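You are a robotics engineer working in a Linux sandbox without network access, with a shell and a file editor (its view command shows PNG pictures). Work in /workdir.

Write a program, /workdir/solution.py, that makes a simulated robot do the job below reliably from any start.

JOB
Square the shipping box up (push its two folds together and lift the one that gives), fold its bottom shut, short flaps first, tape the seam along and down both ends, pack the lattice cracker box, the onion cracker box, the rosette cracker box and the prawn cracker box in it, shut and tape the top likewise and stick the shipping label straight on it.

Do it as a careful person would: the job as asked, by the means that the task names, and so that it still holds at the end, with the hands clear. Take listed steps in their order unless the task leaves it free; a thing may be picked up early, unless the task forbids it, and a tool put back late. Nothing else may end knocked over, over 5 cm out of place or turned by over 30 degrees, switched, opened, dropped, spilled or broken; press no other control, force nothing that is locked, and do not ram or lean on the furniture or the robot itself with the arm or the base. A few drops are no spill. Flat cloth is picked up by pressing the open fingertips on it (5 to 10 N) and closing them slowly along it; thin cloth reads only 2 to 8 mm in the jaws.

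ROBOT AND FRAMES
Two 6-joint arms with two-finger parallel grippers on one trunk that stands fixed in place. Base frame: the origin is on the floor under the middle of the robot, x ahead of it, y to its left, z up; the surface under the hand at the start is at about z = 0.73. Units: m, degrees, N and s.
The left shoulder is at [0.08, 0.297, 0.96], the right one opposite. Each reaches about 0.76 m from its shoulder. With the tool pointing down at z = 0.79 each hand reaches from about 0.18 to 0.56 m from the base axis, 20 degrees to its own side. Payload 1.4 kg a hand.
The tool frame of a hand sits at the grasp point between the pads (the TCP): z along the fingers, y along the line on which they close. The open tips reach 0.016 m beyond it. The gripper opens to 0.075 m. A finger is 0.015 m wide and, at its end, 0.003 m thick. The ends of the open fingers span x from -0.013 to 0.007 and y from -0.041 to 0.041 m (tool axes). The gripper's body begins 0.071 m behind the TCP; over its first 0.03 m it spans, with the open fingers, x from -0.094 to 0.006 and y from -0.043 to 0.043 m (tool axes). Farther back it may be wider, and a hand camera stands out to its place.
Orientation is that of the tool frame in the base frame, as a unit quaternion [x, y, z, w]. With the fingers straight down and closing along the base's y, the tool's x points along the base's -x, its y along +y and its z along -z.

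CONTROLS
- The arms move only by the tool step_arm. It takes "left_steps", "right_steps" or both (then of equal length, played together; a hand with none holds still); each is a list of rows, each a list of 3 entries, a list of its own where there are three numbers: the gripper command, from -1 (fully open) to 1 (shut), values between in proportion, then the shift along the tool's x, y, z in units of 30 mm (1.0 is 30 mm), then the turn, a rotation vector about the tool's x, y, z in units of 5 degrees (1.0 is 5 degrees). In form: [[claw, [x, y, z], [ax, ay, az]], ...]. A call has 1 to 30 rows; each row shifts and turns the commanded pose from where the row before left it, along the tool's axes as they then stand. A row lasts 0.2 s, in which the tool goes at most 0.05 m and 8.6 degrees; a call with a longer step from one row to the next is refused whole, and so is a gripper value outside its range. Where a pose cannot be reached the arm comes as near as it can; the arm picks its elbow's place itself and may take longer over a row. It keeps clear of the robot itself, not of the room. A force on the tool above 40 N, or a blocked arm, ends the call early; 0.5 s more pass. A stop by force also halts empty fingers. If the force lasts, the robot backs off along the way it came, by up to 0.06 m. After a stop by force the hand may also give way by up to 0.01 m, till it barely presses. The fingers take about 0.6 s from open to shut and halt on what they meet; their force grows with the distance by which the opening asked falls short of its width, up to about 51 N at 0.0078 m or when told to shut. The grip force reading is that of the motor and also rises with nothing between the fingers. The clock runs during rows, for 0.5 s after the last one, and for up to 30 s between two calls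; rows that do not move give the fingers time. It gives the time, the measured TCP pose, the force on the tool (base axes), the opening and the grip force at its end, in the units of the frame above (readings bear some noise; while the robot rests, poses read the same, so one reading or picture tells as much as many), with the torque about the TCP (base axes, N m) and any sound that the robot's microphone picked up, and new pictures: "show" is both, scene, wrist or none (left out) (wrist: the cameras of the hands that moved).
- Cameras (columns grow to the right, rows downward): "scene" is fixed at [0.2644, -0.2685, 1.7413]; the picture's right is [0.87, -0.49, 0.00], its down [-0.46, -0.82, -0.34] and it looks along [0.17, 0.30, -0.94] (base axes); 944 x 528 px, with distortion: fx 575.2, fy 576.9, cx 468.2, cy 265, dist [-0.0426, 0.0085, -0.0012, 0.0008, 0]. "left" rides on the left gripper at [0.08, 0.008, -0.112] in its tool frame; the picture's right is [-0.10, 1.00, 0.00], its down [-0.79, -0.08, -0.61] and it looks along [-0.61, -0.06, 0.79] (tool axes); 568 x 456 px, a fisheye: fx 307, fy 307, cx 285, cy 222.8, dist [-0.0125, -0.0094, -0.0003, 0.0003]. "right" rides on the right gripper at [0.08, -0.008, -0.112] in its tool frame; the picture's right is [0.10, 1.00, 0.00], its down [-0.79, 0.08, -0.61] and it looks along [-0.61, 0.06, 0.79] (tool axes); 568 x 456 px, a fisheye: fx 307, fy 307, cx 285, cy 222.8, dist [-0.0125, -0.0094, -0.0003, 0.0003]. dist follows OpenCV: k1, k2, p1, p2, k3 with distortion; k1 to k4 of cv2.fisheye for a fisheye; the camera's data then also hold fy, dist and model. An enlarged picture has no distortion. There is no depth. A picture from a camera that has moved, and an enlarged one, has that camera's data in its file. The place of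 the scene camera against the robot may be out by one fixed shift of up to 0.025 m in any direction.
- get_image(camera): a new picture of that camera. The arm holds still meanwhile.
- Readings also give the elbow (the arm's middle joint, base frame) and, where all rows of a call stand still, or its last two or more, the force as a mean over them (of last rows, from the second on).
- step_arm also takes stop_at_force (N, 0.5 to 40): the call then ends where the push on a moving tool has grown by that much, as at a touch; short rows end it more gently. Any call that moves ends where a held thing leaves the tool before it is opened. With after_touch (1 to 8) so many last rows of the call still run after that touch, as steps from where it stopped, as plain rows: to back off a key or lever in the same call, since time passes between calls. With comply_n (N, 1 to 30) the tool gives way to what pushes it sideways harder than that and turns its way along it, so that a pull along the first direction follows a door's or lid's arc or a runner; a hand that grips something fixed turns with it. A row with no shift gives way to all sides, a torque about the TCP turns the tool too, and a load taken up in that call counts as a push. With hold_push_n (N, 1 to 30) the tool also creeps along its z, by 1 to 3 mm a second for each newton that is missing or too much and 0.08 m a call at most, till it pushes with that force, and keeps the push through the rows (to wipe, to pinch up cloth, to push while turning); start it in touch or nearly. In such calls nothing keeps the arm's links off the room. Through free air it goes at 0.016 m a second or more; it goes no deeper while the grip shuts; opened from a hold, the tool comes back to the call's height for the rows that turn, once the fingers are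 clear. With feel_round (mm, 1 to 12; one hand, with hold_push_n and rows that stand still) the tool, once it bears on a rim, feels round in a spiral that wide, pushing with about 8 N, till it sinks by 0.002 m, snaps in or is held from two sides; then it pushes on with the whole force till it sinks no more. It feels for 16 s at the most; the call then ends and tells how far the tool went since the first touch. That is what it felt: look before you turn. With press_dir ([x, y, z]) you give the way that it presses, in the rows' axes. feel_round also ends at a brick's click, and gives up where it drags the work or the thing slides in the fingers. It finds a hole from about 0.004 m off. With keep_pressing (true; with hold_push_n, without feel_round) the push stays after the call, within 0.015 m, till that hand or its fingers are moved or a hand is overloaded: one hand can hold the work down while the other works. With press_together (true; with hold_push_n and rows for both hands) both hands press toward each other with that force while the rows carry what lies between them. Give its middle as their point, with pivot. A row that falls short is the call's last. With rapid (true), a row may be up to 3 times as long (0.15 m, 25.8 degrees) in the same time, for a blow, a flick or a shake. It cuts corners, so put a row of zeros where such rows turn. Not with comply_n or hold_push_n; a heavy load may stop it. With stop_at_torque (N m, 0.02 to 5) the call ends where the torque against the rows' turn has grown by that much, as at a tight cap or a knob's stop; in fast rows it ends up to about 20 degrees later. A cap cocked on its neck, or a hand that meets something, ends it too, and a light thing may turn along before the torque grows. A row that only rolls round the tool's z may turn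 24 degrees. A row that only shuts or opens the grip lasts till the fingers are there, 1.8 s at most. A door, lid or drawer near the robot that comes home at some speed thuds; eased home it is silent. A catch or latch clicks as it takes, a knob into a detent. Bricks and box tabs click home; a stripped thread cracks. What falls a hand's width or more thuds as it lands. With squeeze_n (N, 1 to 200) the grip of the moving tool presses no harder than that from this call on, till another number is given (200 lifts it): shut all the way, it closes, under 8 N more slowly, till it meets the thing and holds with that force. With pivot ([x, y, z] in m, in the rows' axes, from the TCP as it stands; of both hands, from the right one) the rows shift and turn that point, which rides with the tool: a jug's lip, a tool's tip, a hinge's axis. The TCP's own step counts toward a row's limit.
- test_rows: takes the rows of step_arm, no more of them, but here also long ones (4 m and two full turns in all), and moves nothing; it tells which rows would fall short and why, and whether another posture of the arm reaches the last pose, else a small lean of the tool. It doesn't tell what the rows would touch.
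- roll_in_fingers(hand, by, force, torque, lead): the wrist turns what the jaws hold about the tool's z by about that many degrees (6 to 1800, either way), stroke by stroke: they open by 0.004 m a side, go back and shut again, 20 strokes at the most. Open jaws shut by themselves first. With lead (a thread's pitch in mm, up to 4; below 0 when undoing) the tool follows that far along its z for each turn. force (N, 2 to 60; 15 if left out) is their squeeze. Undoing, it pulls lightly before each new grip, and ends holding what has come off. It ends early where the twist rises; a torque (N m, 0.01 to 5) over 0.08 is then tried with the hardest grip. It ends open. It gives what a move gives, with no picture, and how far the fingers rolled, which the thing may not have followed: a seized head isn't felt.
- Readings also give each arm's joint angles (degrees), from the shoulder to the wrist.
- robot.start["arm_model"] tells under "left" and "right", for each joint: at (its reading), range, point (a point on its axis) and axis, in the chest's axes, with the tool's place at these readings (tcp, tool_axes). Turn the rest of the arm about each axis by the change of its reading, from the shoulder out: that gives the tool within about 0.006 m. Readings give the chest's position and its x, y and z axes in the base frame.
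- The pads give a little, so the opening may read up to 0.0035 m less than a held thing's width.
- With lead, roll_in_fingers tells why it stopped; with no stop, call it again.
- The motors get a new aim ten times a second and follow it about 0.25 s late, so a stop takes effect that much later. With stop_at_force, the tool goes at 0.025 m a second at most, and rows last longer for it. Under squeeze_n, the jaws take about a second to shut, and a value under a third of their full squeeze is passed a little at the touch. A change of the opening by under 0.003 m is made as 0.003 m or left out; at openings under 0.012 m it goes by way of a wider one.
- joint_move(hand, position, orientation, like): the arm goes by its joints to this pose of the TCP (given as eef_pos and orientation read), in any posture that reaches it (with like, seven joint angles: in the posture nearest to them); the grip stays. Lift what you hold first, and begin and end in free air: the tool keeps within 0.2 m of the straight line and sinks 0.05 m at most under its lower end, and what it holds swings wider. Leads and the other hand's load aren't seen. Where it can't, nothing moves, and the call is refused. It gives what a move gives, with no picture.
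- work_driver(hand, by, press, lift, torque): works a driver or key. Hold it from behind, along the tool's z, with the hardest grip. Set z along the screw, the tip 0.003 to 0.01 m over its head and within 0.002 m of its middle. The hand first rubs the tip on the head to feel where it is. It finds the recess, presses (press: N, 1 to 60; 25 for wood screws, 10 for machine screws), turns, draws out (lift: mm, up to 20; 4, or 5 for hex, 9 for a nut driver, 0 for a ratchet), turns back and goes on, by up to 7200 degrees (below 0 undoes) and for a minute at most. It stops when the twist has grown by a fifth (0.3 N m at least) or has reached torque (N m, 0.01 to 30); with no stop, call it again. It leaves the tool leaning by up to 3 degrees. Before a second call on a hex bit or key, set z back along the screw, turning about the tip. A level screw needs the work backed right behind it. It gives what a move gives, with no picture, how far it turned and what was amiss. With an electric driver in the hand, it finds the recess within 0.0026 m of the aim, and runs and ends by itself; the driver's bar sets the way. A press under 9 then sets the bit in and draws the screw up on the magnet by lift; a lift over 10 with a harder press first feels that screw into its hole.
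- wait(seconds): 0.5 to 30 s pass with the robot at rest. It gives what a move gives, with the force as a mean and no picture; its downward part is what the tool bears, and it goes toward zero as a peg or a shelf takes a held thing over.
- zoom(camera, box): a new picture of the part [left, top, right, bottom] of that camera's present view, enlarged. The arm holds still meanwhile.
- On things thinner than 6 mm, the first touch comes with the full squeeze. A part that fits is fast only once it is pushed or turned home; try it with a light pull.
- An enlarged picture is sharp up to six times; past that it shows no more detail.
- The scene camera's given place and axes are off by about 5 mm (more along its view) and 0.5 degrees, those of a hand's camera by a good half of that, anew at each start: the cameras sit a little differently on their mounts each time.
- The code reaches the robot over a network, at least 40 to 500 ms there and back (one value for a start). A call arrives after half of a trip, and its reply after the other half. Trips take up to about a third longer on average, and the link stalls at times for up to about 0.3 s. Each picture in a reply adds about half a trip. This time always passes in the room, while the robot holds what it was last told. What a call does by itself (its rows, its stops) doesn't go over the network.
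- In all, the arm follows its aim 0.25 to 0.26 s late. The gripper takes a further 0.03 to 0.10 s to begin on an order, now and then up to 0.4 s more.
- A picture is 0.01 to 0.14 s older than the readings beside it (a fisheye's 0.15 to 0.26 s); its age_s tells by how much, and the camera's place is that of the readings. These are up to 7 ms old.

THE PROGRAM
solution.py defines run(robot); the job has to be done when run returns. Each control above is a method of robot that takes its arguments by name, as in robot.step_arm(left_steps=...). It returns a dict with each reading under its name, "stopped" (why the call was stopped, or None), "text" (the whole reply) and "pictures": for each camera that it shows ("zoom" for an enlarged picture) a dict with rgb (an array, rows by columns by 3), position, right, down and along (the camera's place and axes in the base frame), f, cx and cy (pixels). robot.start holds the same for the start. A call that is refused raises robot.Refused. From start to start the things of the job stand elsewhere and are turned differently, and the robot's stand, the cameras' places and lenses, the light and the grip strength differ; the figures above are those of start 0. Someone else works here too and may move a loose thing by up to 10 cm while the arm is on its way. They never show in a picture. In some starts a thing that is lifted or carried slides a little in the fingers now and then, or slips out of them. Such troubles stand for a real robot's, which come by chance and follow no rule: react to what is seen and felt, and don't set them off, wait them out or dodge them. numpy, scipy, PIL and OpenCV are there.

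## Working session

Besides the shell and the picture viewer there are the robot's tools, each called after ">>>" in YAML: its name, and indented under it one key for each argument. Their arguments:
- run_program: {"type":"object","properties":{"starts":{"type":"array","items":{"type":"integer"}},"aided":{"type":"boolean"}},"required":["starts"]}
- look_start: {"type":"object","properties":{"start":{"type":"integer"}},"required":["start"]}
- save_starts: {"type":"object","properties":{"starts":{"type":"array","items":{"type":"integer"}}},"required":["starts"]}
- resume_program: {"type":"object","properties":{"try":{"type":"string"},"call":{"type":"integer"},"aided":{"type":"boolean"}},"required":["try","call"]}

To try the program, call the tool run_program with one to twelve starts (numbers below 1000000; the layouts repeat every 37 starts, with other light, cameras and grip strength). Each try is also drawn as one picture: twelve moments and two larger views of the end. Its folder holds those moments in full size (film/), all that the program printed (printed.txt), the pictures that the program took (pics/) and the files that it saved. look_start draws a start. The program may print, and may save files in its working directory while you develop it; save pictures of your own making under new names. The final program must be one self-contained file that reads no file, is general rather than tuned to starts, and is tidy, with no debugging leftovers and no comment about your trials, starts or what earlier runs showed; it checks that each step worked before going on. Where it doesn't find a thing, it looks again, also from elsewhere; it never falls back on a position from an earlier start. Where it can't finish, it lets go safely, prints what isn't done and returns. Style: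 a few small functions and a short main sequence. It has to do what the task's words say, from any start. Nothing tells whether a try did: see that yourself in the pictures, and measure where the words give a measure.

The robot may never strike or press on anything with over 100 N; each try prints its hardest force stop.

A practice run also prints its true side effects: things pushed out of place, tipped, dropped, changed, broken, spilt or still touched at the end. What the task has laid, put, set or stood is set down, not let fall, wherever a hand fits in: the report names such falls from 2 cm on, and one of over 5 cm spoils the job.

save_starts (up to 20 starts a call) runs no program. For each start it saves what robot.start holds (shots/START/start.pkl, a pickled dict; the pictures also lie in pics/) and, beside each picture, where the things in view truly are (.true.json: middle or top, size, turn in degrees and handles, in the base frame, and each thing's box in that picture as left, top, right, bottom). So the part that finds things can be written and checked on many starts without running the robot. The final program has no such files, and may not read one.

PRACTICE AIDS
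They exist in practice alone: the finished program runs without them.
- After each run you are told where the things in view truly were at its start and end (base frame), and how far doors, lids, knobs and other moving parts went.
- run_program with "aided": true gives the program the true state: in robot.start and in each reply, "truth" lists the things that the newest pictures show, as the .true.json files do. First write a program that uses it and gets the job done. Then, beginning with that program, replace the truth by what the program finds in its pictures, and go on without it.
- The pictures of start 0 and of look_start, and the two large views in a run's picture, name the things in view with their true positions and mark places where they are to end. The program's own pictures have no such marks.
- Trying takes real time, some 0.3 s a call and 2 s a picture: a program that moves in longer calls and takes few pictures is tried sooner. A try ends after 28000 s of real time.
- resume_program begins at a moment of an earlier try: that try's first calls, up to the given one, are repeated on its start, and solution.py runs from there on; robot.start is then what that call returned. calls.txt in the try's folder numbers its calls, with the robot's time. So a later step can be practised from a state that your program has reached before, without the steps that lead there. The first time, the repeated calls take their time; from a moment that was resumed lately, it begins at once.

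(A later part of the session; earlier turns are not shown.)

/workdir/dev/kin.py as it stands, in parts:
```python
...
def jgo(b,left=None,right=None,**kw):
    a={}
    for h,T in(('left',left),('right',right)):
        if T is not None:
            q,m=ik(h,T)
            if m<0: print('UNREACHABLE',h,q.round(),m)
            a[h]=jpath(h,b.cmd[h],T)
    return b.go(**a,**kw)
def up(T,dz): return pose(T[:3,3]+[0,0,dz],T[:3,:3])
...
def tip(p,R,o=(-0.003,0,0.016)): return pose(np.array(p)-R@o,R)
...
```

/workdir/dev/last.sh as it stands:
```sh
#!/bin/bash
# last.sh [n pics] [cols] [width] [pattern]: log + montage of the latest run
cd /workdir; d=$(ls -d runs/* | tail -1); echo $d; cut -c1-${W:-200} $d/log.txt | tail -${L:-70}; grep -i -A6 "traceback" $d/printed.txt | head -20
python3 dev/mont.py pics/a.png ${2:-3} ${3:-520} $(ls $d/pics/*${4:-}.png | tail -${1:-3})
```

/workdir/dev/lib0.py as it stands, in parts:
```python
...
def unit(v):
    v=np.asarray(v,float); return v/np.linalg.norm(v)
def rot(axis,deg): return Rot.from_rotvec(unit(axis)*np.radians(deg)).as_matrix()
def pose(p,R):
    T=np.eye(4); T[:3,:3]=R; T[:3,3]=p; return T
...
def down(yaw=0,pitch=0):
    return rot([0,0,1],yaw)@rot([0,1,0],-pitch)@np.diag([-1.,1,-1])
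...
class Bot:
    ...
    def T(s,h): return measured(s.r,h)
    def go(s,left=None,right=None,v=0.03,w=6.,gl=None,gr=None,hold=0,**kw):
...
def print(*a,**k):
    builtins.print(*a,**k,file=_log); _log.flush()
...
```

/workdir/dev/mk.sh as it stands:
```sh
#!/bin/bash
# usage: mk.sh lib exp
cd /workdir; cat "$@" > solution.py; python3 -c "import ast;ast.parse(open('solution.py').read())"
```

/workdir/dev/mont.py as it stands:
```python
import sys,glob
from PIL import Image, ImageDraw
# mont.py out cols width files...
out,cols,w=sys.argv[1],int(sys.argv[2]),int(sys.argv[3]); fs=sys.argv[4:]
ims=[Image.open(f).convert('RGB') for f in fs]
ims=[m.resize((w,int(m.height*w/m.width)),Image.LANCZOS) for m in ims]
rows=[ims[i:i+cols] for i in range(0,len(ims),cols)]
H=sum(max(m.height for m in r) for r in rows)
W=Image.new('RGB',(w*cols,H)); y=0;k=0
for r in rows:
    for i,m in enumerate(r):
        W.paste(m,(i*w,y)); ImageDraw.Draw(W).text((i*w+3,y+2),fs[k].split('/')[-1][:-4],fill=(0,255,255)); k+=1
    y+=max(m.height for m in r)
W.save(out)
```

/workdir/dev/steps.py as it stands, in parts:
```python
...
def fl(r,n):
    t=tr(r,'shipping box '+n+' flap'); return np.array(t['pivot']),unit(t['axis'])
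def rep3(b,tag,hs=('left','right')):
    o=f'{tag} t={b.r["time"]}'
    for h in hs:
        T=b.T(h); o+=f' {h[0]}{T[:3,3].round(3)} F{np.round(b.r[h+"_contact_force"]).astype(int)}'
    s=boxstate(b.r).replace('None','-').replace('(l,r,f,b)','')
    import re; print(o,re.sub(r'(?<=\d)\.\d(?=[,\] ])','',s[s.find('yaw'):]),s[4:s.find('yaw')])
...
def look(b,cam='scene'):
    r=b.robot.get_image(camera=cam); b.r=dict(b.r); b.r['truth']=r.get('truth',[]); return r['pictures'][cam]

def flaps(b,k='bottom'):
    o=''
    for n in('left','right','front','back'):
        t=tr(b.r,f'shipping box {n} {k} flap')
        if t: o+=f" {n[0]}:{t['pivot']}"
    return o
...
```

>>> resume_program:
  try: "runs/017_start25"
  call: 18
  aided: true

```text
start 25: the program ran to its end; ended at 66 s after 10 calls; force stops 0; side effects: order carton back bottom is still touched; picture: runs/030_start25/film.png
truly, at the start (base frame, m): shipping box middle [0.487, -0.078, 0.732], turned -96.0 degrees; lattice cracker box middle [0.438, 0.198, 0.749], turned -59.0 degrees; shipping box inside top [0.443, -0.074, 0.813], turned -96.0 degrees; onion cracker box middle [0.428, 0.38, 0.749], turned -116.0 degrees; rosette cracker box middle [0.608, 0.143, 0.749], turned 148.0 degrees; prawn cracker box middle [0.547, 0.274, 0.749], turned -74.0 degrees; shipping label middle [0.665, 0.283, 0.805], turned -54.0 degrees; shipping box left bottom flap middle [0.403, -0.04, 0.738], turned to 0.0 degrees (shut 90.0, open 0.0); shipping box front bottom flap middle [0.396, -0.069, 0.732], turned to 0.0 degrees (shut 90.0, open 0.0); shipping box back bottom flap middle [0.381, -0.229, 0.741], turned to 0.0 degrees (shut 90.0, open 0.0); shipping box left wall middle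 [0.49, -0.048, 0.738], turned to 2.0 degrees (shut 90.0, open 0.0); shipping box back wall middle [0.472, -0.238, 0.741], turned to 178.0 degrees (shut 90.0, open 0.0); label feeder middle [0.686, 0.298, 0.767], turned -54.0 degrees; shipping box left top flap middle [0.577, -0.057, 0.738], turned to 0.0 degrees (shut 90.0, open 0.0); shipping box front top flap middle [0.578, -0.087, 0.732], turned to 0.0 degrees (shut 90.0, open 0.0); shipping box back top flap middle [0.562, -0.247, 0.741], turned to 0.0 degrees (shut 90.0, open 0.0)
truly, at the end (base frame, m): shipping box middle [0.381, -0.152, 0.862], turned 0.0 degrees; lattice cracker box middle [0.438, 0.198, 0.749], turned -59.0 degrees; shipping box inside top [0.38, -0.07, 0.906], turned 0.0 degrees; onion cracker box middle [0.428, 0.38, 0.749], turned -116.0 degrees; rosette cracker box middle [0.612, 0.147, 0.749], turned 149.0 degrees; prawn cracker box middle [0.547, 0.274, 0.749], turned -74.0 degrees; shipping label middle [0.665, 0.283, 0.805], turned -54.0 degrees; shipping box back bottom flap middle [0.487, -0.033, 0.956], turned to 3.2 degrees (shut 90.0, open 0.0); shipping box left bottom flap middle [0.322, -0.09, 0.947], turned to 0.0 degrees (shut 90.0, open 0.0); shipping box back wall middle [0.49, -0.031, 0.865], turned to 132.7 degrees (shut 90.0, open 0.0); shipping box right bottom flap middle [0.545, -0.093, 0.954], turned to -0.7 degrees (shut 90.0, open 0.0); shipping box front bottom flap middle [0.379, -0.151, 0.953], turned to 0.6 degrees (shut 90.0, open 0.0); shipping box left wall middle [0.324, -0.09, 0.86], turned to 47.3 degrees (shut 90.0, open 0.0); shipping box right wall middle [0.547, -0.093, 0.867], turned to 47.3 degrees (shut 90.0, open 0.0); shipping box back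 top flap middle [0.493, -0.032, 0.773], turned to -0.0 degrees (shut 90.0, open 0.0); shipping box left top flap middle [0.326, -0.09, 0.773], turned to -1.3 degrees (shut 90.0, open 0.0)
truly, parts that move: shipping box left bottom flap turns from 90 (shut) to 0 (open) degrees: 0 at the start, 0 to 0 on the way, 0 at the end; shipping box front bottom flap turns from 90 (shut) to 0 (open) degrees: 0 at the start, 0 to 0.6 on the way, 0.6 at the end; shipping box back bottom flap turns from 90 (shut) to 0 (open) degrees: 0 at the start, -8.8 to 3.2 on the way, 3.2 at the end; shipping box left wall turns from 90 (shut) to 0 (open) degrees: 2 at the start, 2 to 110.1 on the way, 47.3 at the end; shipping box back wall turns from 90 (shut) to 0 (open) degrees: 178 at the start, 69.9 to 178 on the way, 132.7 at the end; shipping box left top flap turns from 90 (shut) to 0 (open) degrees: 0 at the start, -1.3 to 0 on the way, -1.3 at the end; shipping box front top flap turns from 90 (shut) to 0 (open) degrees: 0 at the start, 0 to 0 on the way, 0 at the end; shipping box back top flap turns from 90 (shut) to 0 (open) degrees: 0 at the start, 0 to 0.3 on the way, -0 at the end
```

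```bash
cd /workdir; W=230 dev/last.sh 4 2 560 scene
```

```text
runs/030_start25
at t=48.8 l[ 0.353 -0.152  0.817] F[-1  1  2] yaw -100 tilt 0 wall 31 bot [0, -0, 0, 0] top [-, -0, -, 0] [0.485, -0.077, 0.732] 
pinch t=50.9 l[ 0.354 -0.152  0.817] F[0 0 0] yaw -100 tilt 0 wall 27 bot [0, -0, 0, 0] top [-, -0, -, 0] [0.485, -0.076, 0.732] 
0.0391
lift t=54.4 l[ 0.378 -0.126  0.927] F[ 0 -1  0] yaw -100 tilt 22 wall 33 bot [0, -0, 0, -8] top [-, 0, -, 0] [0.463, -0.053, 0.777] 
0.003
0.003
up t=59.8 l[ 0.4   -0.084  1.015] F[ 0  1 -1] yaw -58 tilt 48 wall 31 bot [0, -0, 0, -6] top [-, 0, -, 0] [0.384, -0.031, 0.843] 
turned t=64.0 l[ 0.427 -0.037  1.01 ] F[-2  3 -3] yaw 0 tilt 84 wall 50 bot [0, -0, 0, -1] top [-1, -, -, 0] [0.384, -0.149, 0.877] 
 l:[0.323, -0.089, 0.928] r:[0.545, -0.093, 0.935] f:[0.383, -0.154, 0.927] b:[0.485, -0.028, 0.943]
down t=65.8 l[ 0.43  -0.04   0.982] F[0 0 4] yaw 0 tilt 90 wall 47 bot [0, -0, 0, 3] top [-1, -, -, -0] [0.381, -0.152, 0.862] 
 l:[0.323, -0.09, 0.907] r:[0.546, -0.093, 0.913] f:[0.38, -0.152, 0.913] b:[0.488, -0.031, 0.915]
```

View /workdir/pics/a.png

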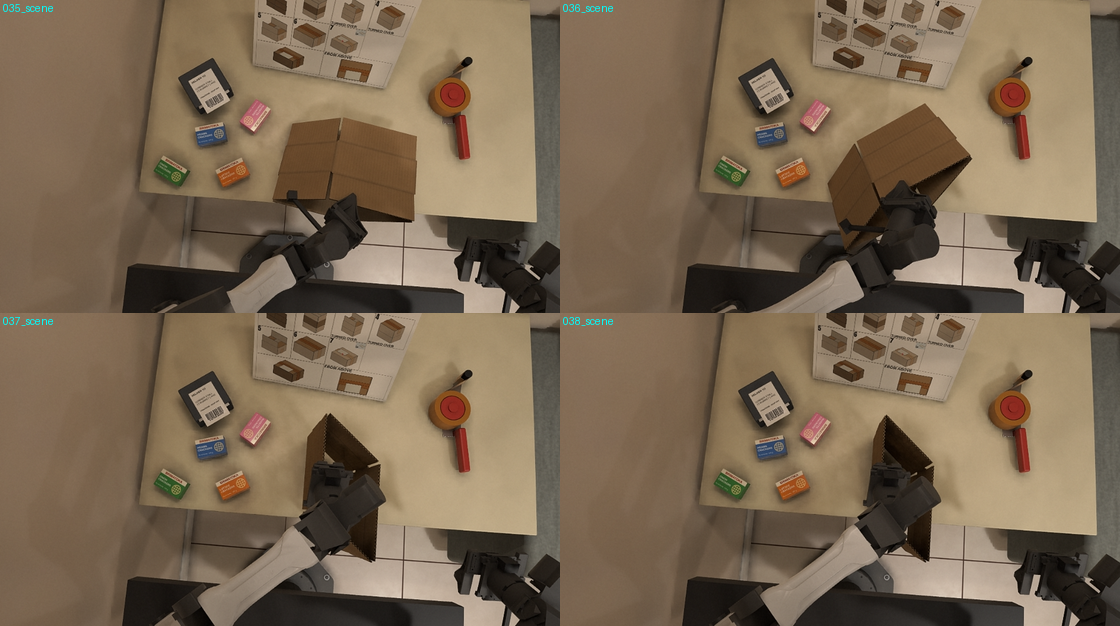

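```bash
cd /workdir
tail -2 runs/030_start25/calls.txt
cat > dev/e19.py <<'EOF'
def run(robot):
    b=Bot(robot,'030_start25'); look(b); h='right'
    p,u=fl(b.r,'back bottom'); X=unit([u[0],u[1],0]); X*=np.sign(X[0]); Y=np.cross(Z,X); D=p-0.11*X; D[2]=0.907
    def at(th,s,z,pitch,fwd=0):
        t=np.radians(th); return tip(D-s*(np.cos(t)*X+np.sin(t)*Y)+z*Z+fwd*X,down(0,pitch),(-0.013,0,0.016))
    A=at(30,0.115,-0.012,50)
    jgo(b,right=up(A,0.12),gr=1); b.go(right=A,v=0.02); rep3(b,'pre',[h])
    for th in(55,70,85,95,100):
        b.go(right=at(th,0.12,-0.012,50),v=0.012); rep3(b,th,[h])
    look(b)
    for pit in(30,10,-10,-25):
        b.go(right=at(98,0.115,-0.005,pit),v=0.012,w=4); rep3(b,f'p{pit}',[h])
    look(b)
    for z,f,pit in[(0.01,0.02,-15),(0.0,0.045,0),(-0.02,0.05,10),(-0.04,0.04,20)]:
        b.go(right=at(90,0.11,z,pit,f),v=0.012,w=4); rep3(b,f'z{z}',[h])
    look(b)
    b.go(right=at(90,0.11,0.10,20,0.02),v=0.02,show='scene'); rep3(b,'off',[h])
    b.r=robot.wait(seconds=10); look(b); rep3(b,'wait',[h])
EOF
dev/mk.sh dev/lib0.py dev/kin.py dev/gun.py dev/steps.py dev/e19.py
```

```text
27 64.0 s step_arm
28 65.8 s step_arm
```

>>> resume_program:
  try: "runs/030_start25"
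  call: 28
  aided: true

```text
start 25: the program crashed; ended at 85 s after 13 calls; force stops 0; side effects: order carton back bottom is still touched; order carton left bottom is still touched; picture: runs/031_start25/film.png
truly, at the start (base frame, m): shipping box middle [0.487, -0.078, 0.732], turned -96.0 degrees; lattice cracker box middle [0.438, 0.198, 0.749], turned -59.0 degrees; shipping box inside top [0.443, -0.074, 0.813], turned -96.0 degrees; onion cracker box middle [0.428, 0.38, 0.749], turned -116.0 degrees; rosette cracker box middle [0.608, 0.143, 0.749], turned 148.0 degrees; prawn cracker box middle [0.547, 0.274, 0.749], turned -74.0 degrees; shipping label middle [0.665, 0.283, 0.805], turned -54.0 degrees; shipping box left bottom flap middle [0.403, -0.04, 0.738], turned to 0.0 degrees (shut 90.0, open 0.0); shipping box front bottom flap middle [0.396, -0.069, 0.732], turned to 0.0 degrees (shut 90.0, open 0.0); shipping box back bottom flap middle [0.381, -0.229, 0.741], turned to 0.0 degrees (shut 90.0, open 0.0); shipping box left wall middle [0.49, -0.048, 0.738], turned to 2.0 degrees (shut 90.0, open 0.0); shipping box back wall middle [0.472, -0.238, 0.741], turned to 178.0 degrees (shut 90.0, open 0.0); label feeder middle [0.686, 0.298, 0.767], turned -54.0 degrees; shipping box left top flap middle [0.577, -0.057, 0.738], turned to 0.0 degrees (shut 90.0, open 0.0); shipping box front top flap middle [0.578, -0.087, 0.732], turned to 0.0 degrees (shut 90.0, open 0.0); shipping box back top flap middle [0.562, -0.247, 0.741], turned to 0.0 degrees (shut 90.0, open 0.0)
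truly, at the end (base frame, m): shipping box middle [0.513, -0.192, 0.862], turned 2.0 degrees; lattice cracker box middle [0.438, 0.198, 0.749], turned -59.0 degrees; shipping box inside top [0.51, -0.11, 0.907], turned 2.0 degrees; onion cracker box middle [0.428, 0.38, 0.749], turned -116.0 degrees; rosette cracker box middle [0.612, 0.147, 0.749], turned 149.0 degrees; prawn cracker box middle [0.547, 0.274, 0.749], turned -74.0 degrees; shipping label middle [0.665, 0.283, 0.805], turned -54.0 degrees; shipping box back bottom flap middle [0.492, -0.03, 0.954], turned to 1.5 degrees (shut 90.0, open 0.0); shipping box left wall middle [0.391, -0.114, 0.861], turned to 95.4 degrees (shut 90.0, open 0.0); shipping box left bottom flap middle [0.397, -0.114, 0.948], turned to 8.8 degrees (shut 90.0, open 0.0); shipping box back wall middle [0.492, -0.029, 0.862], turned to 84.6 degrees (shut 90.0, open 0.0); shipping box left top flap middle [0.391, -0.114, 0.774], turned to -1.3 degrees (shut 90.0, open 0.0); shipping box front bottom flap middle [0.513, -0.192, 0.954], turned to -0.1 degrees (shut 90.0, open 0.0); shipping box right bottom flap middle [0.615, -0.106, 0.951], turned to -1.4 degrees (shut 90.0, open 0.0); shipping box front top flap middle [0.514, -0.191, 0.771], turned to 1.3 degrees (shut 90.0, open 0.0); shipping box back top flap middle [0.493, -0.029, 0.771], turned to 0.2 degrees (shut 90.0, open 0.0)
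truly, parts that move: shipping box left bottom flap turns from 90 (shut) to 0 (open) degrees: 0 at the start, -1.4 to 8.9 on the way, 8.8 at the end; shipping box front bottom flap turns from 90 (shut) to 0 (open) degrees: 0 at the start, -0.1 to 1.2 on the way, -0.1 at the end; shipping box back bottom flap turns from 90 (shut) to 0 (open) degrees: 0 at the start, -8.8 to 3.2 on the way, 1.5 at the end; shipping box left wall turns from 90 (shut) to 0 (open) degrees: 2 at the start, 2 to 110.1 on the way, 95.4 at the end; shipping box back wall turns from 90 (shut) to 0 (open) degrees: 178 at the start, 69.9 to 178 on the way, 84.6 at the end; shipping box left top flap turns from 90 (shut) to 0 (open) degrees: 0 at the start, -1.3 to 0 on the way, -1.3 at the end; shipping box front top flap turns from 90 (shut) to 0 (open) degrees: 0 at the start, 0 to 1.9 on the way, 1.3 at the end; shipping box back top flap turns from 90 (shut) to 0 (open) degrees: 0 at the start, 0 to 0.4 on the way, 0.2 at the end
Traceback (most recent call last):
  File "solution.py", line 295, in run
    b.go(right=at(98,0.115,-0.005,pit),v=0.012,w=4); rep3(b,f'p{pit}',[h])
    ~~~~^^^^^^^^^^^^^^^^^^^^^^^^^^^^^^^^^^^^^^^^^^^
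  File "solution.py", line 47, in go
    A=seq[h][-1]; seq[h]+=[within(h,lerp(A,paths[h][i],(k+1)/m)) for k in range(m)]
                           ~~~~~~^^^^^^^^^^^^^^^^^^^^^^^^^^^^^^^
  File "solution.py", line 188, in within
    assert m>-12,('unreachable',h,q.round(),m)
           ^^^^^
AssertionError: ('unreachable', 'right', array([ 19.,  58.,  40., 105.,  82.,  18.]), np.float64(-17.202401042604606))
```

```bash
cd /workdir; W=200 dev/last.sh 6 3 480 scene
```

```text
runs/031_start25
pre t=73.3 r[ 0.259 -0.086  0.898] F[0 0 1] yaw 0 tilt 90 wall 39 bot [-1, -1, 1, 2] top [-1, -, 1, -] [0.367, -0.136, 0.862] 
55 t=75.1 r[ 0.288 -0.125  0.896] F[-1  0 -1] yaw 1 tilt 90 wall 52 bot [3, -1, 0, 2] top [-1, -, 1, -] [0.393, -0.163, 0.862] 
70 t=76.6 r[ 0.316 -0.141  0.899] F[0 2 1] yaw 1 tilt 90 wall 65 bot [2, -1, -0, 1] top [-1, -, 1, -] [0.425, -0.182, 0.862] 
85 t=78.0 r[ 0.34  -0.152  0.892] F[-4  0  2] yaw 1 tilt 90 wall 78 bot [2, -1, -0, 1] top [-1, -, 1, -] [0.459, -0.192, 0.862] 
95 t=79.2 r[ 0.359 -0.154  0.889] F[-3  1  1] yaw 1 tilt 90 wall 87 bot [1, -1, -0, 1] top [-1, -, 1, 0] [0.486, -0.195, 0.862] 
100 t=80.3 r[ 0.368 -0.154  0.889] F[-4 -1  1] yaw 2 tilt 90 wall 91 bot [2, -1, -0, 1] top [-1, -, 1, 0] [0.497, -0.195, 0.862] 
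SHORT ['right hand out of reach, approached as far as the arm can: row 5 (row 5: the arm would meet the other arm; short by 0.003 m and 4.0 degrees)']
p30 t=82.6 r[ 0.368 -0.148  0.903] F[-4  0  0] yaw 2 tilt 90 wall 95 bot [8, -1, -0, 1] top [-1, -, 1, 0] [0.513, -0.192, 0.862] 
SHORT ['right hand out of reach, approached as far as the arm can: row 1 (row 1: the arm would meet the other arm; short by 0.001 m and 4.0 degrees)']
p10 t=83.6 r[ 0.368 -0.148  0.903] F[-4 -1 -3] yaw 2 tilt 90 wall 95 bot [8, -1, -0, 1] top [-1, -, 1, 0] [0.513, -0.192, 0.862] 
SHORT ['right hand out of reach, approached as far as the arm can: row 1 (row 1: the arm would meet the other arm; short by 0.002 m and 4.0 degrees)']
p-10 t=84.7 r[ 0.368 -0.148  0.903] F[-4 -1 -1] yaw 2 tilt 90 wall 95 bot [8, -1, -0, 1] top [-1, -, 1, 0] [0.513, -0.192, 0.862] 
  clamp right [21. 43. 63. 87. 85. 20.] 1
  clamp right [20. 48. 56. 93. 84. 19.] -5
  clamp right [20. 53. 49. 99. 83. 19.] -11
Traceback (most recent call last):
  File "solution.py", line 295, in run
    b.go(right=at(98,0.115,-0.005,pit),v=0.012,w=4); rep3(b,f'p{pit}',[h])
```

View /workdir/pics/a.png

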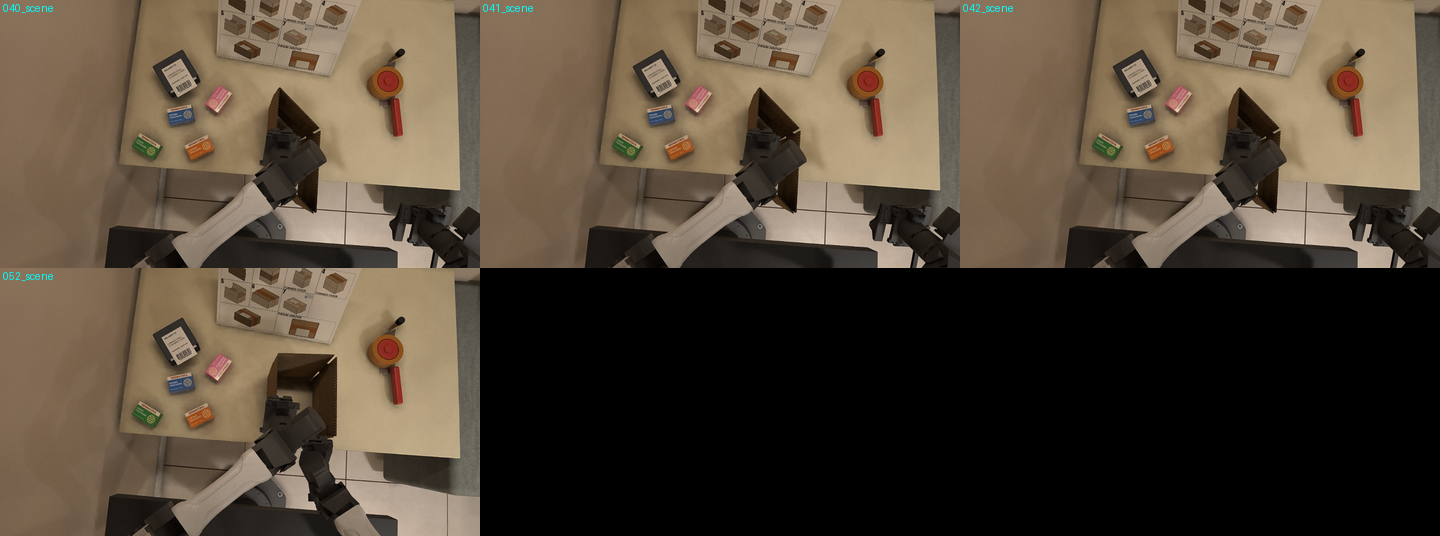

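```bash
cd /workdir
cat > dev/e19.py <<'EOF'
def about(T,p,R): return pose(p+R@(T[:3,3]-p),R@T[:3,:3])
def run(robot):
    b=Bot(robot,'030_start25'); look(b); h='right'
    p,u=fl(b.r,'back bottom'); X=unit([u[0],u[1],0]); X*=np.sign(X[0]); Y=np.cross(Z,X); D=p-0.11*X; D[2]=0.907
    L=b.cmd['left']; b.go(left=[about(L,np.r_[p[:2],0.905],rot(X,-a)) for a in(15,30,45)],w=4); rep3(b,'lean',['left']); print(flaps(b))
    def at(th,s,z,pitch,fwd=0):
        t=np.radians(th); return tip(D-s*(np.cos(t)*X+np.sin(t)*Y)+z*Z+fwd*X,down(0,pitch),(-0.013,0,0.016))
    A=at(25,0.115,-0.012,50)
    jgo(b,right=up(A,0.12),gr=1); b.go(right=A,v=0.02)
    b.go(right=[at(th,0.12,-0.012,50) for th in(55,70,85,100)],v=0.012); rep3(b,'sq',[h])
    for pit in(30,10,0):
        b.go(right=at(98,0.115,-0.005,pit),v=0.012,w=4); rep3(b,f'p{pit}',[h])
    look(b)
    for z,f,pit in[(0.025,0.03,0),(0.015,0.05,5),(0.0,0.055,10),(-0.02,0.05,10),(-0.04,0.04,15)]:
        b.go(right=at(90,0.11,z,pit,f),v=0.012,w=4); rep3(b,f'z{z}',[h])
    look(b)
    b.go(right=at(90,0.11,0.11,20,0.03),v=0.03,show='scene'); rep3(b,'off',[h])
    for k in(2,5,10): b.r=robot.wait(seconds=k); look(b); rep3(b,'wait',[])
EOF
dev/mk.sh dev/lib0.py dev/kin.py dev/gun.py dev/steps.py dev/e19.py
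```

```text
(no output)
```

>>> resume_program:
  try: "runs/030_start25"
  call: 28
  aided: true

```text
start 25: the program ran to its end; ended at 116 s after 23 calls; force stops 0; side effects: order carton back bottom is still touched; order carton front bottom is still touched; picture: runs/032_start25/film.png
truly, at the start (base frame, m): shipping box middle [0.487, -0.078, 0.732], turned -96.0 degrees; lattice cracker box middle [0.438, 0.198, 0.749], turned -59.0 degrees; shipping box inside top [0.443, -0.074, 0.813], turned -96.0 degrees; onion cracker box middle [0.428, 0.38, 0.749], turned -116.0 degrees; rosette cracker box middle [0.608, 0.143, 0.749], turned 148.0 degrees; prawn cracker box middle [0.547, 0.274, 0.749], turned -74.0 degrees; shipping label middle [0.665, 0.283, 0.805], turned -54.0 degrees; shipping box left bottom flap middle [0.403, -0.04, 0.738], turned to 0.0 degrees (shut 90.0, open 0.0); shipping box front bottom flap middle [0.396, -0.069, 0.732], turned to 0.0 degrees (shut 90.0, open 0.0); shipping box back bottom flap middle [0.381, -0.229, 0.741], turned to 0.0 degrees (shut 90.0, open 0.0); shipping box left wall middle [0.49, -0.048, 0.738], turned to 2.0 degrees (shut 90.0, open 0.0); shipping box back wall middle [0.472, -0.238, 0.741], turned to 178.0 degrees (shut 90.0, open 0.0); label feeder middle [0.686, 0.298, 0.767], turned -54.0 degrees; shipping box left top flap middle [0.577, -0.057, 0.738], turned to 0.0 degrees (shut 90.0, open 0.0); shipping box front top flap middle [0.578, -0.087, 0.732], turned to 0.0 degrees (shut 90.0, open 0.0); shipping box back top flap middle [0.562, -0.247, 0.741], turned to 0.0 degrees (shut 90.0, open 0.0)
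truly, at the end (base frame, m): shipping box middle [0.501, -0.176, 0.941], turned 3.0 degrees; lattice cracker box middle [0.438, 0.198, 0.749], turned -59.0 degrees; shipping box inside top [0.495, -0.084, 0.927], turned 3.0 degrees; onion cracker box middle [0.428, 0.38, 0.749], turned -116.0 degrees; rosette cracker box middle [0.612, 0.147, 0.749], turned 149.0 degrees; prawn cracker box middle [0.547, 0.274, 0.749], turned -74.0 degrees; shipping label middle [0.665, 0.283, 0.805], turned -54.0 degrees; shipping box back bottom flap middle [0.487, 0.01, 0.913], turned to -2.4 degrees (shut 90.0, open 0.0); shipping box left bottom flap middle [0.384, -0.064, 0.968], turned to 1.4 degrees (shut 90.0, open 0.0); shipping box front bottom flap middle [0.503, -0.12, 1.013], turned to 1.2 degrees (shut 90.0, open 0.0); shipping box left wall middle [0.381, -0.117, 0.899], turned to 90.8 degrees (shut 90.0, open 0.0); shipping box back wall middle [0.484, -0.047, 0.842], turned to 89.2 degrees (shut 90.0, open 0.0); shipping box right bottom flap middle [0.607, -0.053, 0.952], turned to -0.6 degrees (shut 90.0, open 0.0); shipping box left top flap middle [0.378, -0.171, 0.83], turned to -1.2 degrees (shut 90.0, open 0.0); shipping box front top flap middle [0.498, -0.231, 0.868], turned to 1.3 degrees (shut 90.0, open 0.0); shipping box back top flap middle [0.482, -0.104, 0.77], turned to 1.2 degrees (shut 90.0, open 0.0)
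truly, parts that move: shipping box left bottom flap turns from 90 (shut) to 0 (open) degrees: 0 at the start, 0 to 1.5 on the way, 1.4 at the end; shipping box front bottom flap turns from 90 (shut) to 0 (open) degrees: 0 at the start, 0 to 2 on the way, 1.2 at the end; shipping box back bottom flap turns from 90 (shut) to 0 (open) degrees: 0 at the start, -3.1 to 3.2 on the way, -2.4 at the end; shipping box left wall turns from 90 (shut) to 0 (open) degrees: 2 at the start, 2 to 127.1 on the way, 90.8 at the end; shipping box back wall turns from 90 (shut) to 0 (open) degrees: 178 at the start, 52.9 to 178 on the way, 89.2 at the end; shipping box left top flap turns from 90 (shut) to 0 (open) degrees: 0 at the start, -1.3 to 0 on the way, -1.2 at the end; shipping box front top flap turns from 90 (shut) to 0 (open) degrees: 0 at the start, 0 to 1.3 on the way, 1.3 at the end; shipping box back top flap turns from 90 (shut) to 0 (open) degrees: 0 at the start, 0 to 2.7 on the way, 1.2 at the end
```

```bash
cd /workdir; cat > dev/crop.py <<'EOF'
import sys,glob
from PIL import Image
# crop.py l t r b scale cols files...
l,t,r,b=map(int,sys.argv[1:5]); k=float(sys.argv[5]); c=int(sys.argv[6]); fs=sys.argv[7:]
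w,h=int((r-l)*k),int((b-t)*k); M=Image.new('RGB',(w*c,h*((len(fs)+c-1)//c)))
for i,f in enumerate(fs): M.paste(Image.open(f).crop((l,t,r,b)).resize((w,h),Image.LANCZOS),((i%c)*w,(i//c)*h))
M.save('/workdir/pics/a.png')
EOF
d=$(ls -d runs/* | tail -1); cut -c1-170 $d/log.txt; python3 dev/crop.py 400 120 760 440 1 3 $(ls $d/pics/*scene.png | tail -6 | head -3)
```

```text
lean t=70.4 l[0.428 0.013 0.947] F[-1 -1 -2] yaw 2 tilt 127 wall 48 bot [0, -0, 0, -2] top [-1, -, -, 0] [0.383, -0.154, 0.925] 
 l:[0.322, -0.077, 0.928] r:[0.545, -0.073, 0.914] f:[0.385, -0.123, 0.965] b:[0.482, -0.022, 0.882]
sq t=80.5 r[ 0.367 -0.154  0.888] F[-3  0  0] yaw 4 tilt 127 wall 88 bot [0, -0, 0, -2] top [-1, -, 1, 0] [0.499, -0.177, 0.941] 
p30 t=82.3 r[ 0.369 -0.147  0.906] F[-2 -1 -1] yaw 4 tilt 128 wall 101 bot [0, -0, 0, -2] top [-1, -, 1, 0] [0.536, -0.171, 0.939] 
p10 t=84.2 r[ 0.375 -0.144  0.918] F[-4  0 -1] yaw 4 tilt 127 wall 114 bot [1, -0, 0, -3] top [-1, -, 1, 0] [0.569, -0.161, 0.928] 
p0 t=85.6 r[ 0.378 -0.146  0.922] F[-3 -1  0] yaw 4 tilt 127 wall 120 bot [1, -0, 0, -3] top [-1, -, 1, 0] [0.582, -0.154, 0.922] 
z0.025 t=87.6 r[ 0.391 -0.142  0.95 ] F[-3 -2  0] yaw 4 tilt 128 wall 116 bot [1, -0, 0, -2] top [-1, -, 1, 0] [0.575, -0.157, 0.929] 
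z0.015 t=88.8 r[ 0.414 -0.141  0.942] F[1 0 2] yaw 4 tilt 127 wall 118 bot [1, -0, 1, -2] top [-1, -, 1, 0] [0.577, -0.156, 0.924] 
z0.0 t=90.1 r[ 0.421 -0.143  0.922] F[3 1 2] yaw 3 tilt 127 wall 121 bot [1, -0, 1, -2] top [-1, -, 1, 1] [0.582, -0.153, 0.921] 
z-0.02 t=91.3 r[ 0.422 -0.142  0.905] F[3 0 2] yaw 3 tilt 127 wall 125 bot [1, -0, 2, -2] top [-1, -, 1, 1] [0.589, -0.149, 0.916] 
z-0.04 t=92.7 r[ 0.411 -0.141  0.882] F[3 0 2] yaw 3 tilt 126 wall 127 bot [1, -0, 1, -3] top [-1, -, 1, 2] [0.593, -0.146, 0.913] 
off t=95.1 r[ 0.392 -0.142  1.019] F[-1  0 -2] yaw 3 tilt 127 wall 91 bot [1, -0, 1, -2] top [-1, -, 1, 1] [0.505, -0.176, 0.941] 
wait t=98.1 yaw 3 tilt 127 wall 91 bot [1, -0, 1, -2] top [-1, -, 1, 1] [0.503, -0.176, 0.941] 
wait t=104.4 yaw 3 tilt 127 wall 91 bot [1, -0, 1, -2] top [-1, -, 1, 1] [0.502, -0.176, 0.941] 
wait t=115.7 yaw 3 tilt 127 wall 90 bot [1, -0, 1, -2] top [-1, -, 1, 1] [0.501, -0.176, 0.941] 
```

View /workdir/pics/a.png

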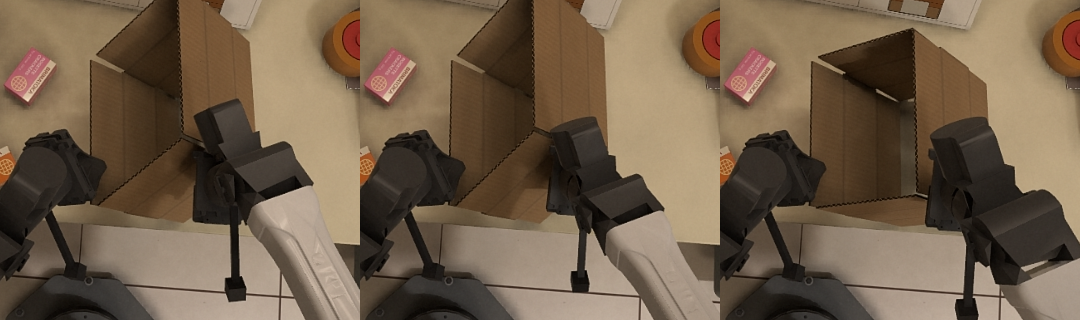

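```bash
cd /workdir
cat > dev/e19.py <<'EOF'
def about(T,p,R): return pose(p+R@(T[:3,3]-p),R@T[:3,:3])
def run(robot):
    b=Bot(robot,'030_start25'); look(b); h='right'
    p,u=fl(b.r,'back bottom'); X=unit([u[0],u[1],0]); X*=np.sign(X[0]); Y=np.cross(Z,X); D=p-0.11*X; D[2]=0.907
    def at(th,s,z,pitch,fwd=0,tl=0):
        t=np.radians(th); return tip(D-s*(np.cos(t)*X+np.sin(t)*Y)+z*Z+fwd*X,rot(X,tl)@down(0,pitch),(-0.013,0,0.016))
    A=at(25,0.115,-0.012,50)
    jgo(b,right=up(A,0.12),gr=1); b.go(right=A,v=0.02)
    b.go(right=[at(th,0.12,-0.012,50) for th in(55,70,85,100)],v=0.012); rep3(b,'sq',[h])
    for z,f,pit,tl in[(0.02,0.02,45,20),(0.045,0.03,40,22),(0.04,0.05,35,22),(0.02,0.065,30,22),(0.0,0.065,30,22),(-0.02,0.06,25,22),(-0.035,0.05,25,22)]:
        b.go(right=at(90,0.115,z,pit,f,tl),v=0.012,w=4); rep3(b,f'z{z}',[h])
    look(b)
    b.go(right=at(90,0.115,0.11,30,0.03,25),v=0.03); rep3(b,'off',[h])
    b.go(right=pose([0.3,-0.35,1.05],down(0,40)),show='scene'); rep3(b,'off',[h])
    for k in(10,): b.r=robot.wait(seconds=k); look(b); rep3(b,'wait',[])
EOF
dev/mk.sh dev/lib0.py dev/kin.py dev/gun.py dev/steps.py dev/e19.py
```

```text
(no output)
```

>>> resume_program:
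  try: "runs/030_start25"
  call: 28
  aided: true

```text
start 25: the program ran to its end; ended at 103 s after 17 calls; force stops 0; side effects: order carton back bottom is still touched; picture: runs/033_start25/film.png
truly, at the start (base frame, m): shipping box middle [0.487, -0.078, 0.732], turned -96.0 degrees; lattice cracker box middle [0.438, 0.198, 0.749], turned -59.0 degrees; shipping box inside top [0.443, -0.074, 0.813], turned -96.0 degrees; onion cracker box middle [0.428, 0.38, 0.749], turned -116.0 degrees; rosette cracker box middle [0.608, 0.143, 0.749], turned 148.0 degrees; prawn cracker box middle [0.547, 0.274, 0.749], turned -74.0 degrees; shipping label middle [0.665, 0.283, 0.805], turned -54.0 degrees; shipping box left bottom flap middle [0.403, -0.04, 0.738], turned to 0.0 degrees (shut 90.0, open 0.0); shipping box front bottom flap middle [0.396, -0.069, 0.732], turned to 0.0 degrees (shut 90.0, open 0.0); shipping box back bottom flap middle [0.381, -0.229, 0.741], turned to 0.0 degrees (shut 90.0, open 0.0); shipping box left wall middle [0.49, -0.048, 0.738], turned to 2.0 degrees (shut 90.0, open 0.0); shipping box back wall middle [0.472, -0.238, 0.741], turned to 178.0 degrees (shut 90.0, open 0.0); label feeder middle [0.686, 0.298, 0.767], turned -54.0 degrees; shipping box left top flap middle [0.577, -0.057, 0.738], turned to 0.0 degrees (shut 90.0, open 0.0); shipping box front top flap middle [0.578, -0.087, 0.732], turned to 0.0 degrees (shut 90.0, open 0.0); shipping box back top flap middle [0.562, -0.247, 0.741], turned to 0.0 degrees (shut 90.0, open 0.0)
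truly, at the end (base frame, m): shipping box middle [0.496, -0.192, 0.861], turned 3.0 degrees; lattice cracker box middle [0.438, 0.198, 0.749], turned -59.0 degrees; shipping box inside top [0.492, -0.11, 0.906], turned 3.0 degrees; onion cracker box middle [0.428, 0.38, 0.749], turned -116.0 degrees; rosette cracker box middle [0.612, 0.147, 0.749], turned 149.0 degrees; prawn cracker box middle [0.547, 0.274, 0.749], turned -74.0 degrees; shipping label middle [0.665, 0.283, 0.805], turned -54.0 degrees; shipping box back bottom flap middle [0.495, -0.029, 0.953], turned to 1.1 degrees (shut 90.0, open 0.0); shipping box left bottom flap middle [0.385, -0.116, 0.949], turned to 1.4 degrees (shut 90.0, open 0.0); shipping box back wall middle [0.495, -0.028, 0.861], turned to 92.7 degrees (shut 90.0, open 0.0); shipping box left wall middle [0.384, -0.116, 0.861], turned to 87.3 degrees (shut 90.0, open 0.0); shipping box front bottom flap middle [0.496, -0.192, 0.953], turned to -0.6 degrees (shut 90.0, open 0.0); shipping box right bottom flap middle [0.608, -0.104, 0.949], turned to -1.3 degrees (shut 90.0, open 0.0); shipping box back top flap middle [0.495, -0.028, 0.77], turned to 0.3 degrees (shut 90.0, open 0.0); shipping box right wall middle [0.607, -0.104, 0.861], turned to 87.3 degrees (shut 90.0, open 0.0); shipping box left top flap middle [0.383, -0.116, 0.774], turned to -1.3 degrees (shut 90.0, open 0.0)
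truly, parts that move: shipping box left bottom flap turns from 90 (shut) to 0 (open) degrees: 0 at the start, -1.4 to 4.8 on the way, 1.4 at the end; shipping box front bottom flap turns from 90 (shut) to 0 (open) degrees: 0 at the start, -0.7 to 1.2 on the way, -0.6 at the end; shipping box back bottom flap turns from 90 (shut) to 0 (open) degrees: 0 at the start, -0.2 to 3.2 on the way, 1.1 at the end; shipping box left wall turns from 90 (shut) to 0 (open) degrees: 2 at the start, 2 to 119.2 on the way, 87.3 at the end; shipping box back wall turns from 90 (shut) to 0 (open) degrees: 178 at the start, 60.8 to 178 on the way, 92.7 at the end; shipping box left top flap turns from 90 (shut) to 0 (open) degrees: 0 at the start, -1.3 to 0 on the way, -1.3 at the end; shipping box front top flap turns from 90 (shut) to 0 (open) degrees: 0 at the start, -1.2 to 1.4 on the way, -1.2 at the end; shipping box back top flap turns from 90 (shut) to 0 (open) degrees: 0 at the start, 0 to 0.3 on the way, 0.3 at the end
```

```bash
cd /workdir; d=$(ls -d runs/* | tail -1); cut -c1-150 $d/log.txt; python3 dev/crop.py 400 120 760 440 1 3 $(ls $d/pics/*scene.png | tail -3)
```

```text
sq t=77.1 r[ 0.37  -0.153  0.888] F[-3 -1 -1] yaw 2 tilt 90 wall 91 bot [2, -1, -0, 1] top [-1, -, 1, 0] [0.5, -0.195, 0.862] 
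z0.02 t=79.2 r[ 0.37  -0.147  0.92 ] F[ 0  1 -2] yaw 2 tilt 90 wall 91 bot [1, -1, -0, 1] top [-1, -, 1, 0] [0.5, -0.195, 0.862] 
z0.045 t=80.6 r[ 0.376 -0.148  0.948] F[-3  0 -1] yaw 2 tilt 90 wall 93 bot [2, -1, -0, 1] top [-1, -, -, 0] [0.506, -0.194, 0.862] 
z0.04 t=81.8 r[ 0.396 -0.148  0.946] F[-3  0  0] yaw 2 tilt 90 wall 101 bot [4, -1, -0, 1] top [-1, -, -, 0] [0.532, -0.188, 0.862] 
z0.02 t=83.3 r[ 0.416 -0.147  0.937] F[-5 -1  1] yaw 3 tilt 90 wall 111 bot [4, -1, -0, 0] top [-1, -, 0, 0] [0.559, -0.179, 0.861] 
z0.0 t=84.6 r[ 0.422 -0.146  0.927] F[-3 -2  4] yaw 3 tilt 90 wall 113 bot [4, -1, -0, 0] top [-1, -, -0, 0] [0.567, -0.175, 0.861] 
z-0.02 t=85.8 r[ 0.426 -0.145  0.916] F[-6 -1  6] yaw 3 tilt 90 wall 117 bot [4, -1, -0, -0] top [-1, -, -0, 0] [0.578, -0.169, 0.861] 
z-0.035 t=87.0 r[ 0.426 -0.144  0.905] F[-2 -1  7] yaw 3 tilt 90 wall 119 bot [4, -1, -0, -0] top [-1, -, -1, 0] [0.582, -0.167, 0.861] 
off t=89.3 r[ 0.39  -0.15   1.018] F[-1  0 -1] yaw 3 tilt 90 wall 87 bot [1, -1, -0, 0] top [-1, -, -, 0] [0.497, -0.192, 0.862] 
off t=91.8 r[ 0.304 -0.35   1.053] F[ 0  1 -1] yaw 3 tilt 90 wall 87 bot [1, -1, -0, 0] top [-1, -, -, 0] [0.497, -0.192, 0.862] 
wait t=102.8 yaw 3 tilt 90 wall 87 bot [1, -1, -0, 1] top [-1, -, -, 0] [0.496, -0.192, 0.861] 
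```

View /workdir/pics/a.png

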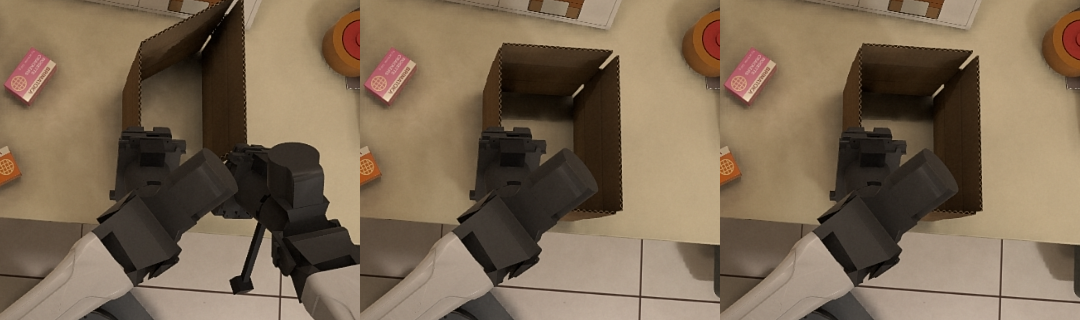

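```bash
cd /workdir
tail -1 runs/033_start25/calls.txt
cat > dev/e20.py <<'EOF'
def run(robot):
    b=Bot(robot,'033_start25'); look(b); h='right'
    L=b.cmd['left']; b.go(left=up(L,0.05),hold=10); rep3(b,'air',['left']); b.go(left=up(L,-0.005),v=0.01); rep3(b,'down',['left'])
    p,u=fl(b.r,'right bottom'); Y=unit([u[0],u[1],0]); Y*=np.sign(Y[1]); X=np.cross(Y,Z)
    def at(ph,pitch=40,r=0.062,dz=0):
        t=np.radians(ph); return tip(p+r*(np.cos(t)*Z-np.sin(t)*X)+dz*Z+0.01*Y,down(15,pitch),(0.006,0,0.016))
    A=at(-35)
    jgo(b,right=up(at(0),0.06),gr=1); b.go(right=[up(A,0.05),A],v=0.02); rep3(b,'pre',[h])
    for ph,pit in[(0,40),(20,40),(40,40),(60,35),(80,30),(100,25),(120,20)]:
        b.go(right=at(ph,pit,0.062 if ph<90 else 0.066),v=0.012,w=4); rep3(b,ph,[h])
    look(b)
    b.go(right=at(80,25,dz=0.12),v=0.02); rep3(b,'off',[h])
    b.go(right=pose([0.35,-0.35,1.05],down(0,40)),show='scene'); rep3(b,'off',[h])
    for k in(10,): b.r=robot.wait(seconds=k); look(b); rep3(b,'wait',[])
EOF
dev/mk.sh dev/lib0.py dev/kin.py dev/gun.py dev/steps.py dev/e20.py
```

```text
45 103.1 s get_image
```

>>> resume_program:
  try: "runs/033_start25"
  call: 45
  aided: true

```text
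start 25: the program crashed; ended at 114 s after 5 calls; force stops 0; side effects: order carton back bottom is still touched; picture: runs/034_start25/film.png
truly, at the start (base frame, m): shipping box middle [0.487, -0.078, 0.732], turned -96.0 degrees; lattice cracker box middle [0.438, 0.198, 0.749], turned -59.0 degrees; shipping box inside top [0.443, -0.074, 0.813], turned -96.0 degrees; onion cracker box middle [0.428, 0.38, 0.749], turned -116.0 degrees; rosette cracker box middle [0.608, 0.143, 0.749], turned 148.0 degrees; prawn cracker box middle [0.547, 0.274, 0.749], turned -74.0 degrees; shipping label middle [0.665, 0.283, 0.805], turned -54.0 degrees; shipping box left bottom flap middle [0.403, -0.04, 0.738], turned to 0.0 degrees (shut 90.0, open 0.0); shipping box front bottom flap middle [0.396, -0.069, 0.732], turned to 0.0 degrees (shut 90.0, open 0.0); shipping box back bottom flap middle [0.381, -0.229, 0.741], turned to 0.0 degrees (shut 90.0, open 0.0); shipping box left wall middle [0.49, -0.048, 0.738], turned to 2.0 degrees (shut 90.0, open 0.0); shipping box back wall middle [0.472, -0.238, 0.741], turned to 178.0 degrees (shut 90.0, open 0.0); label feeder middle [0.686, 0.298, 0.767], turned -54.0 degrees; shipping box left top flap middle [0.577, -0.057, 0.738], turned to 0.0 degrees (shut 90.0, open 0.0); shipping box front top flap middle [0.578, -0.087, 0.732], turned to 0.0 degrees (shut 90.0, open 0.0); shipping box back top flap middle [0.562, -0.247, 0.741], turned to 0.0 degrees (shut 90.0, open 0.0)
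truly, at the end (base frame, m): shipping box middle [0.436, -0.183, 0.861], turned 2.0 degrees; lattice cracker box middle [0.438, 0.198, 0.749], turned -59.0 degrees; onion cracker box middle [0.428, 0.38, 0.749], turned -116.0 degrees; rosette cracker box middle [0.612, 0.147, 0.749], turned 149.0 degrees; prawn cracker box middle [0.547, 0.274, 0.749], turned -74.0 degrees; shipping label middle [0.665, 0.283, 0.805], turned -54.0 degrees; shipping box back bottom flap middle [0.493, -0.031, 0.953], turned to 1.6 degrees (shut 90.0, open 0.0); shipping box right bottom flap middle [0.577, -0.104, 0.949], turned to -1.3 degrees (shut 90.0, open 0.0); shipping box left bottom flap middle [0.353, -0.11, 0.949], turned to 1.3 degrees (shut 90.0, open 0.0); shipping box back wall middle [0.493, -0.03, 0.861], turned to 112.8 degrees (shut 90.0, open 0.0); shipping box front bottom flap middle [0.436, -0.183, 0.953], turned to -0.6 degrees (shut 90.0, open 0.0); shipping box left wall middle [0.352, -0.109, 0.861], turned to 67.2 degrees (shut 90.0, open 0.0); shipping box right wall middle [0.576, -0.103, 0.861], turned to 67.2 degrees (shut 90.0, open 0.0); shipping box back top flap middle [0.493, -0.03, 0.77], turned to 0.3 degrees (shut 90.0, open 0.0); shipping box left top flap middle [0.352, -0.109, 0.774], turned to -1.3 degrees (shut 90.0, open 0.0); shipping box front top flap middle [0.436, -0.182, 0.77], turned to 0.8 degrees (shut 90.0, open 0.0)
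truly, parts that move: shipping box left bottom flap turns from 90 (shut) to 0 (open) degrees: 0 at the start, -1.4 to 4.8 on the way, 1.3 at the end; shipping box front bottom flap turns from 90 (shut) to 0 (open) degrees: 0 at the start, -0.7 to 1.2 on the way, -0.6 at the end; shipping box back bottom flap turns from 90 (shut) to 0 (open) degrees: 0 at the start, -2.8 to 3.2 on the way, 1.6 at the end; shipping box left wall turns from 90 (shut) to 0 (open) degrees: 2 at the start, 2 to 119.2 on the way, 67.2 at the end; shipping box back wall turns from 90 (shut) to 0 (open) degrees: 178 at the start, 60.8 to 178 on the way, 112.8 at the end; shipping box left top flap turns from 90 (shut) to 0 (open) degrees: 0 at the start, -1.3 to 0 on the way, -1.3 at the end; shipping box front top flap turns from 90 (shut) to 0 (open) degrees: 0 at the start, -1.2 to 1.4 on the way, 0.8 at the end; shipping box back top flap turns from 90 (shut) to 0 (open) degrees: 0 at the start, 0 to 0.3 on the way, 0.3 at the end
Traceback (most recent call last):
  File "solution.py", line 291, in run
    jgo(b,right=up(at(0),0.06),gr=1); b.go(right=[up(A,0.05),A],v=0.02); rep3(b,'pre',[h])
                                      ~~~~^^^^^^^^^^^^^^^^^^^^^^^^^^^^^
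  File "solution.py", line 47, in go
    A=seq[h][-1]; seq[h]+=[within(h,lerp(A,paths[h][i],(k+1)/m)) for k in range(m)]
                           ~~~~~~^^^^^^^^^^^^^^^^^^^^^^^^^^^^^^^
  File "solution.py", line 188, in within
    assert m>-12,('unreachable',h,q.round(),m)
           ^^^^^
AssertionError: ('unreachable', 'right', array([21., 56., 16., 69., 94.,  4.]), np.float64(-13.176792653682092))
```

```bash
cd /workdir; d=$(ls -d runs/* | tail -1); cut -c1-150 $d/log.txt; python3 dev/crop.py 400 80 760 400 1 3 $(ls $d/pics/*scene.png | tail -3)
```

```text
air t=107.5 l[ 0.429 -0.036  1.019] F[-2  2 -3] yaw 2 tilt 84 wall 75 bot [1, -1, -0, -2] top [-1, -, -0, 0] [0.449, -0.177, 0.882] 
down t=109.5 l[ 0.435 -0.04   0.981] F[ 2 -2  5] yaw 2 tilt 90 wall 67 bot [1, -1, -0, 1] top [-1, -, 0, 0] [0.436, -0.183, 0.862] 
  clamp right [22. 49. 27. 64. 94.  5.] -2
```

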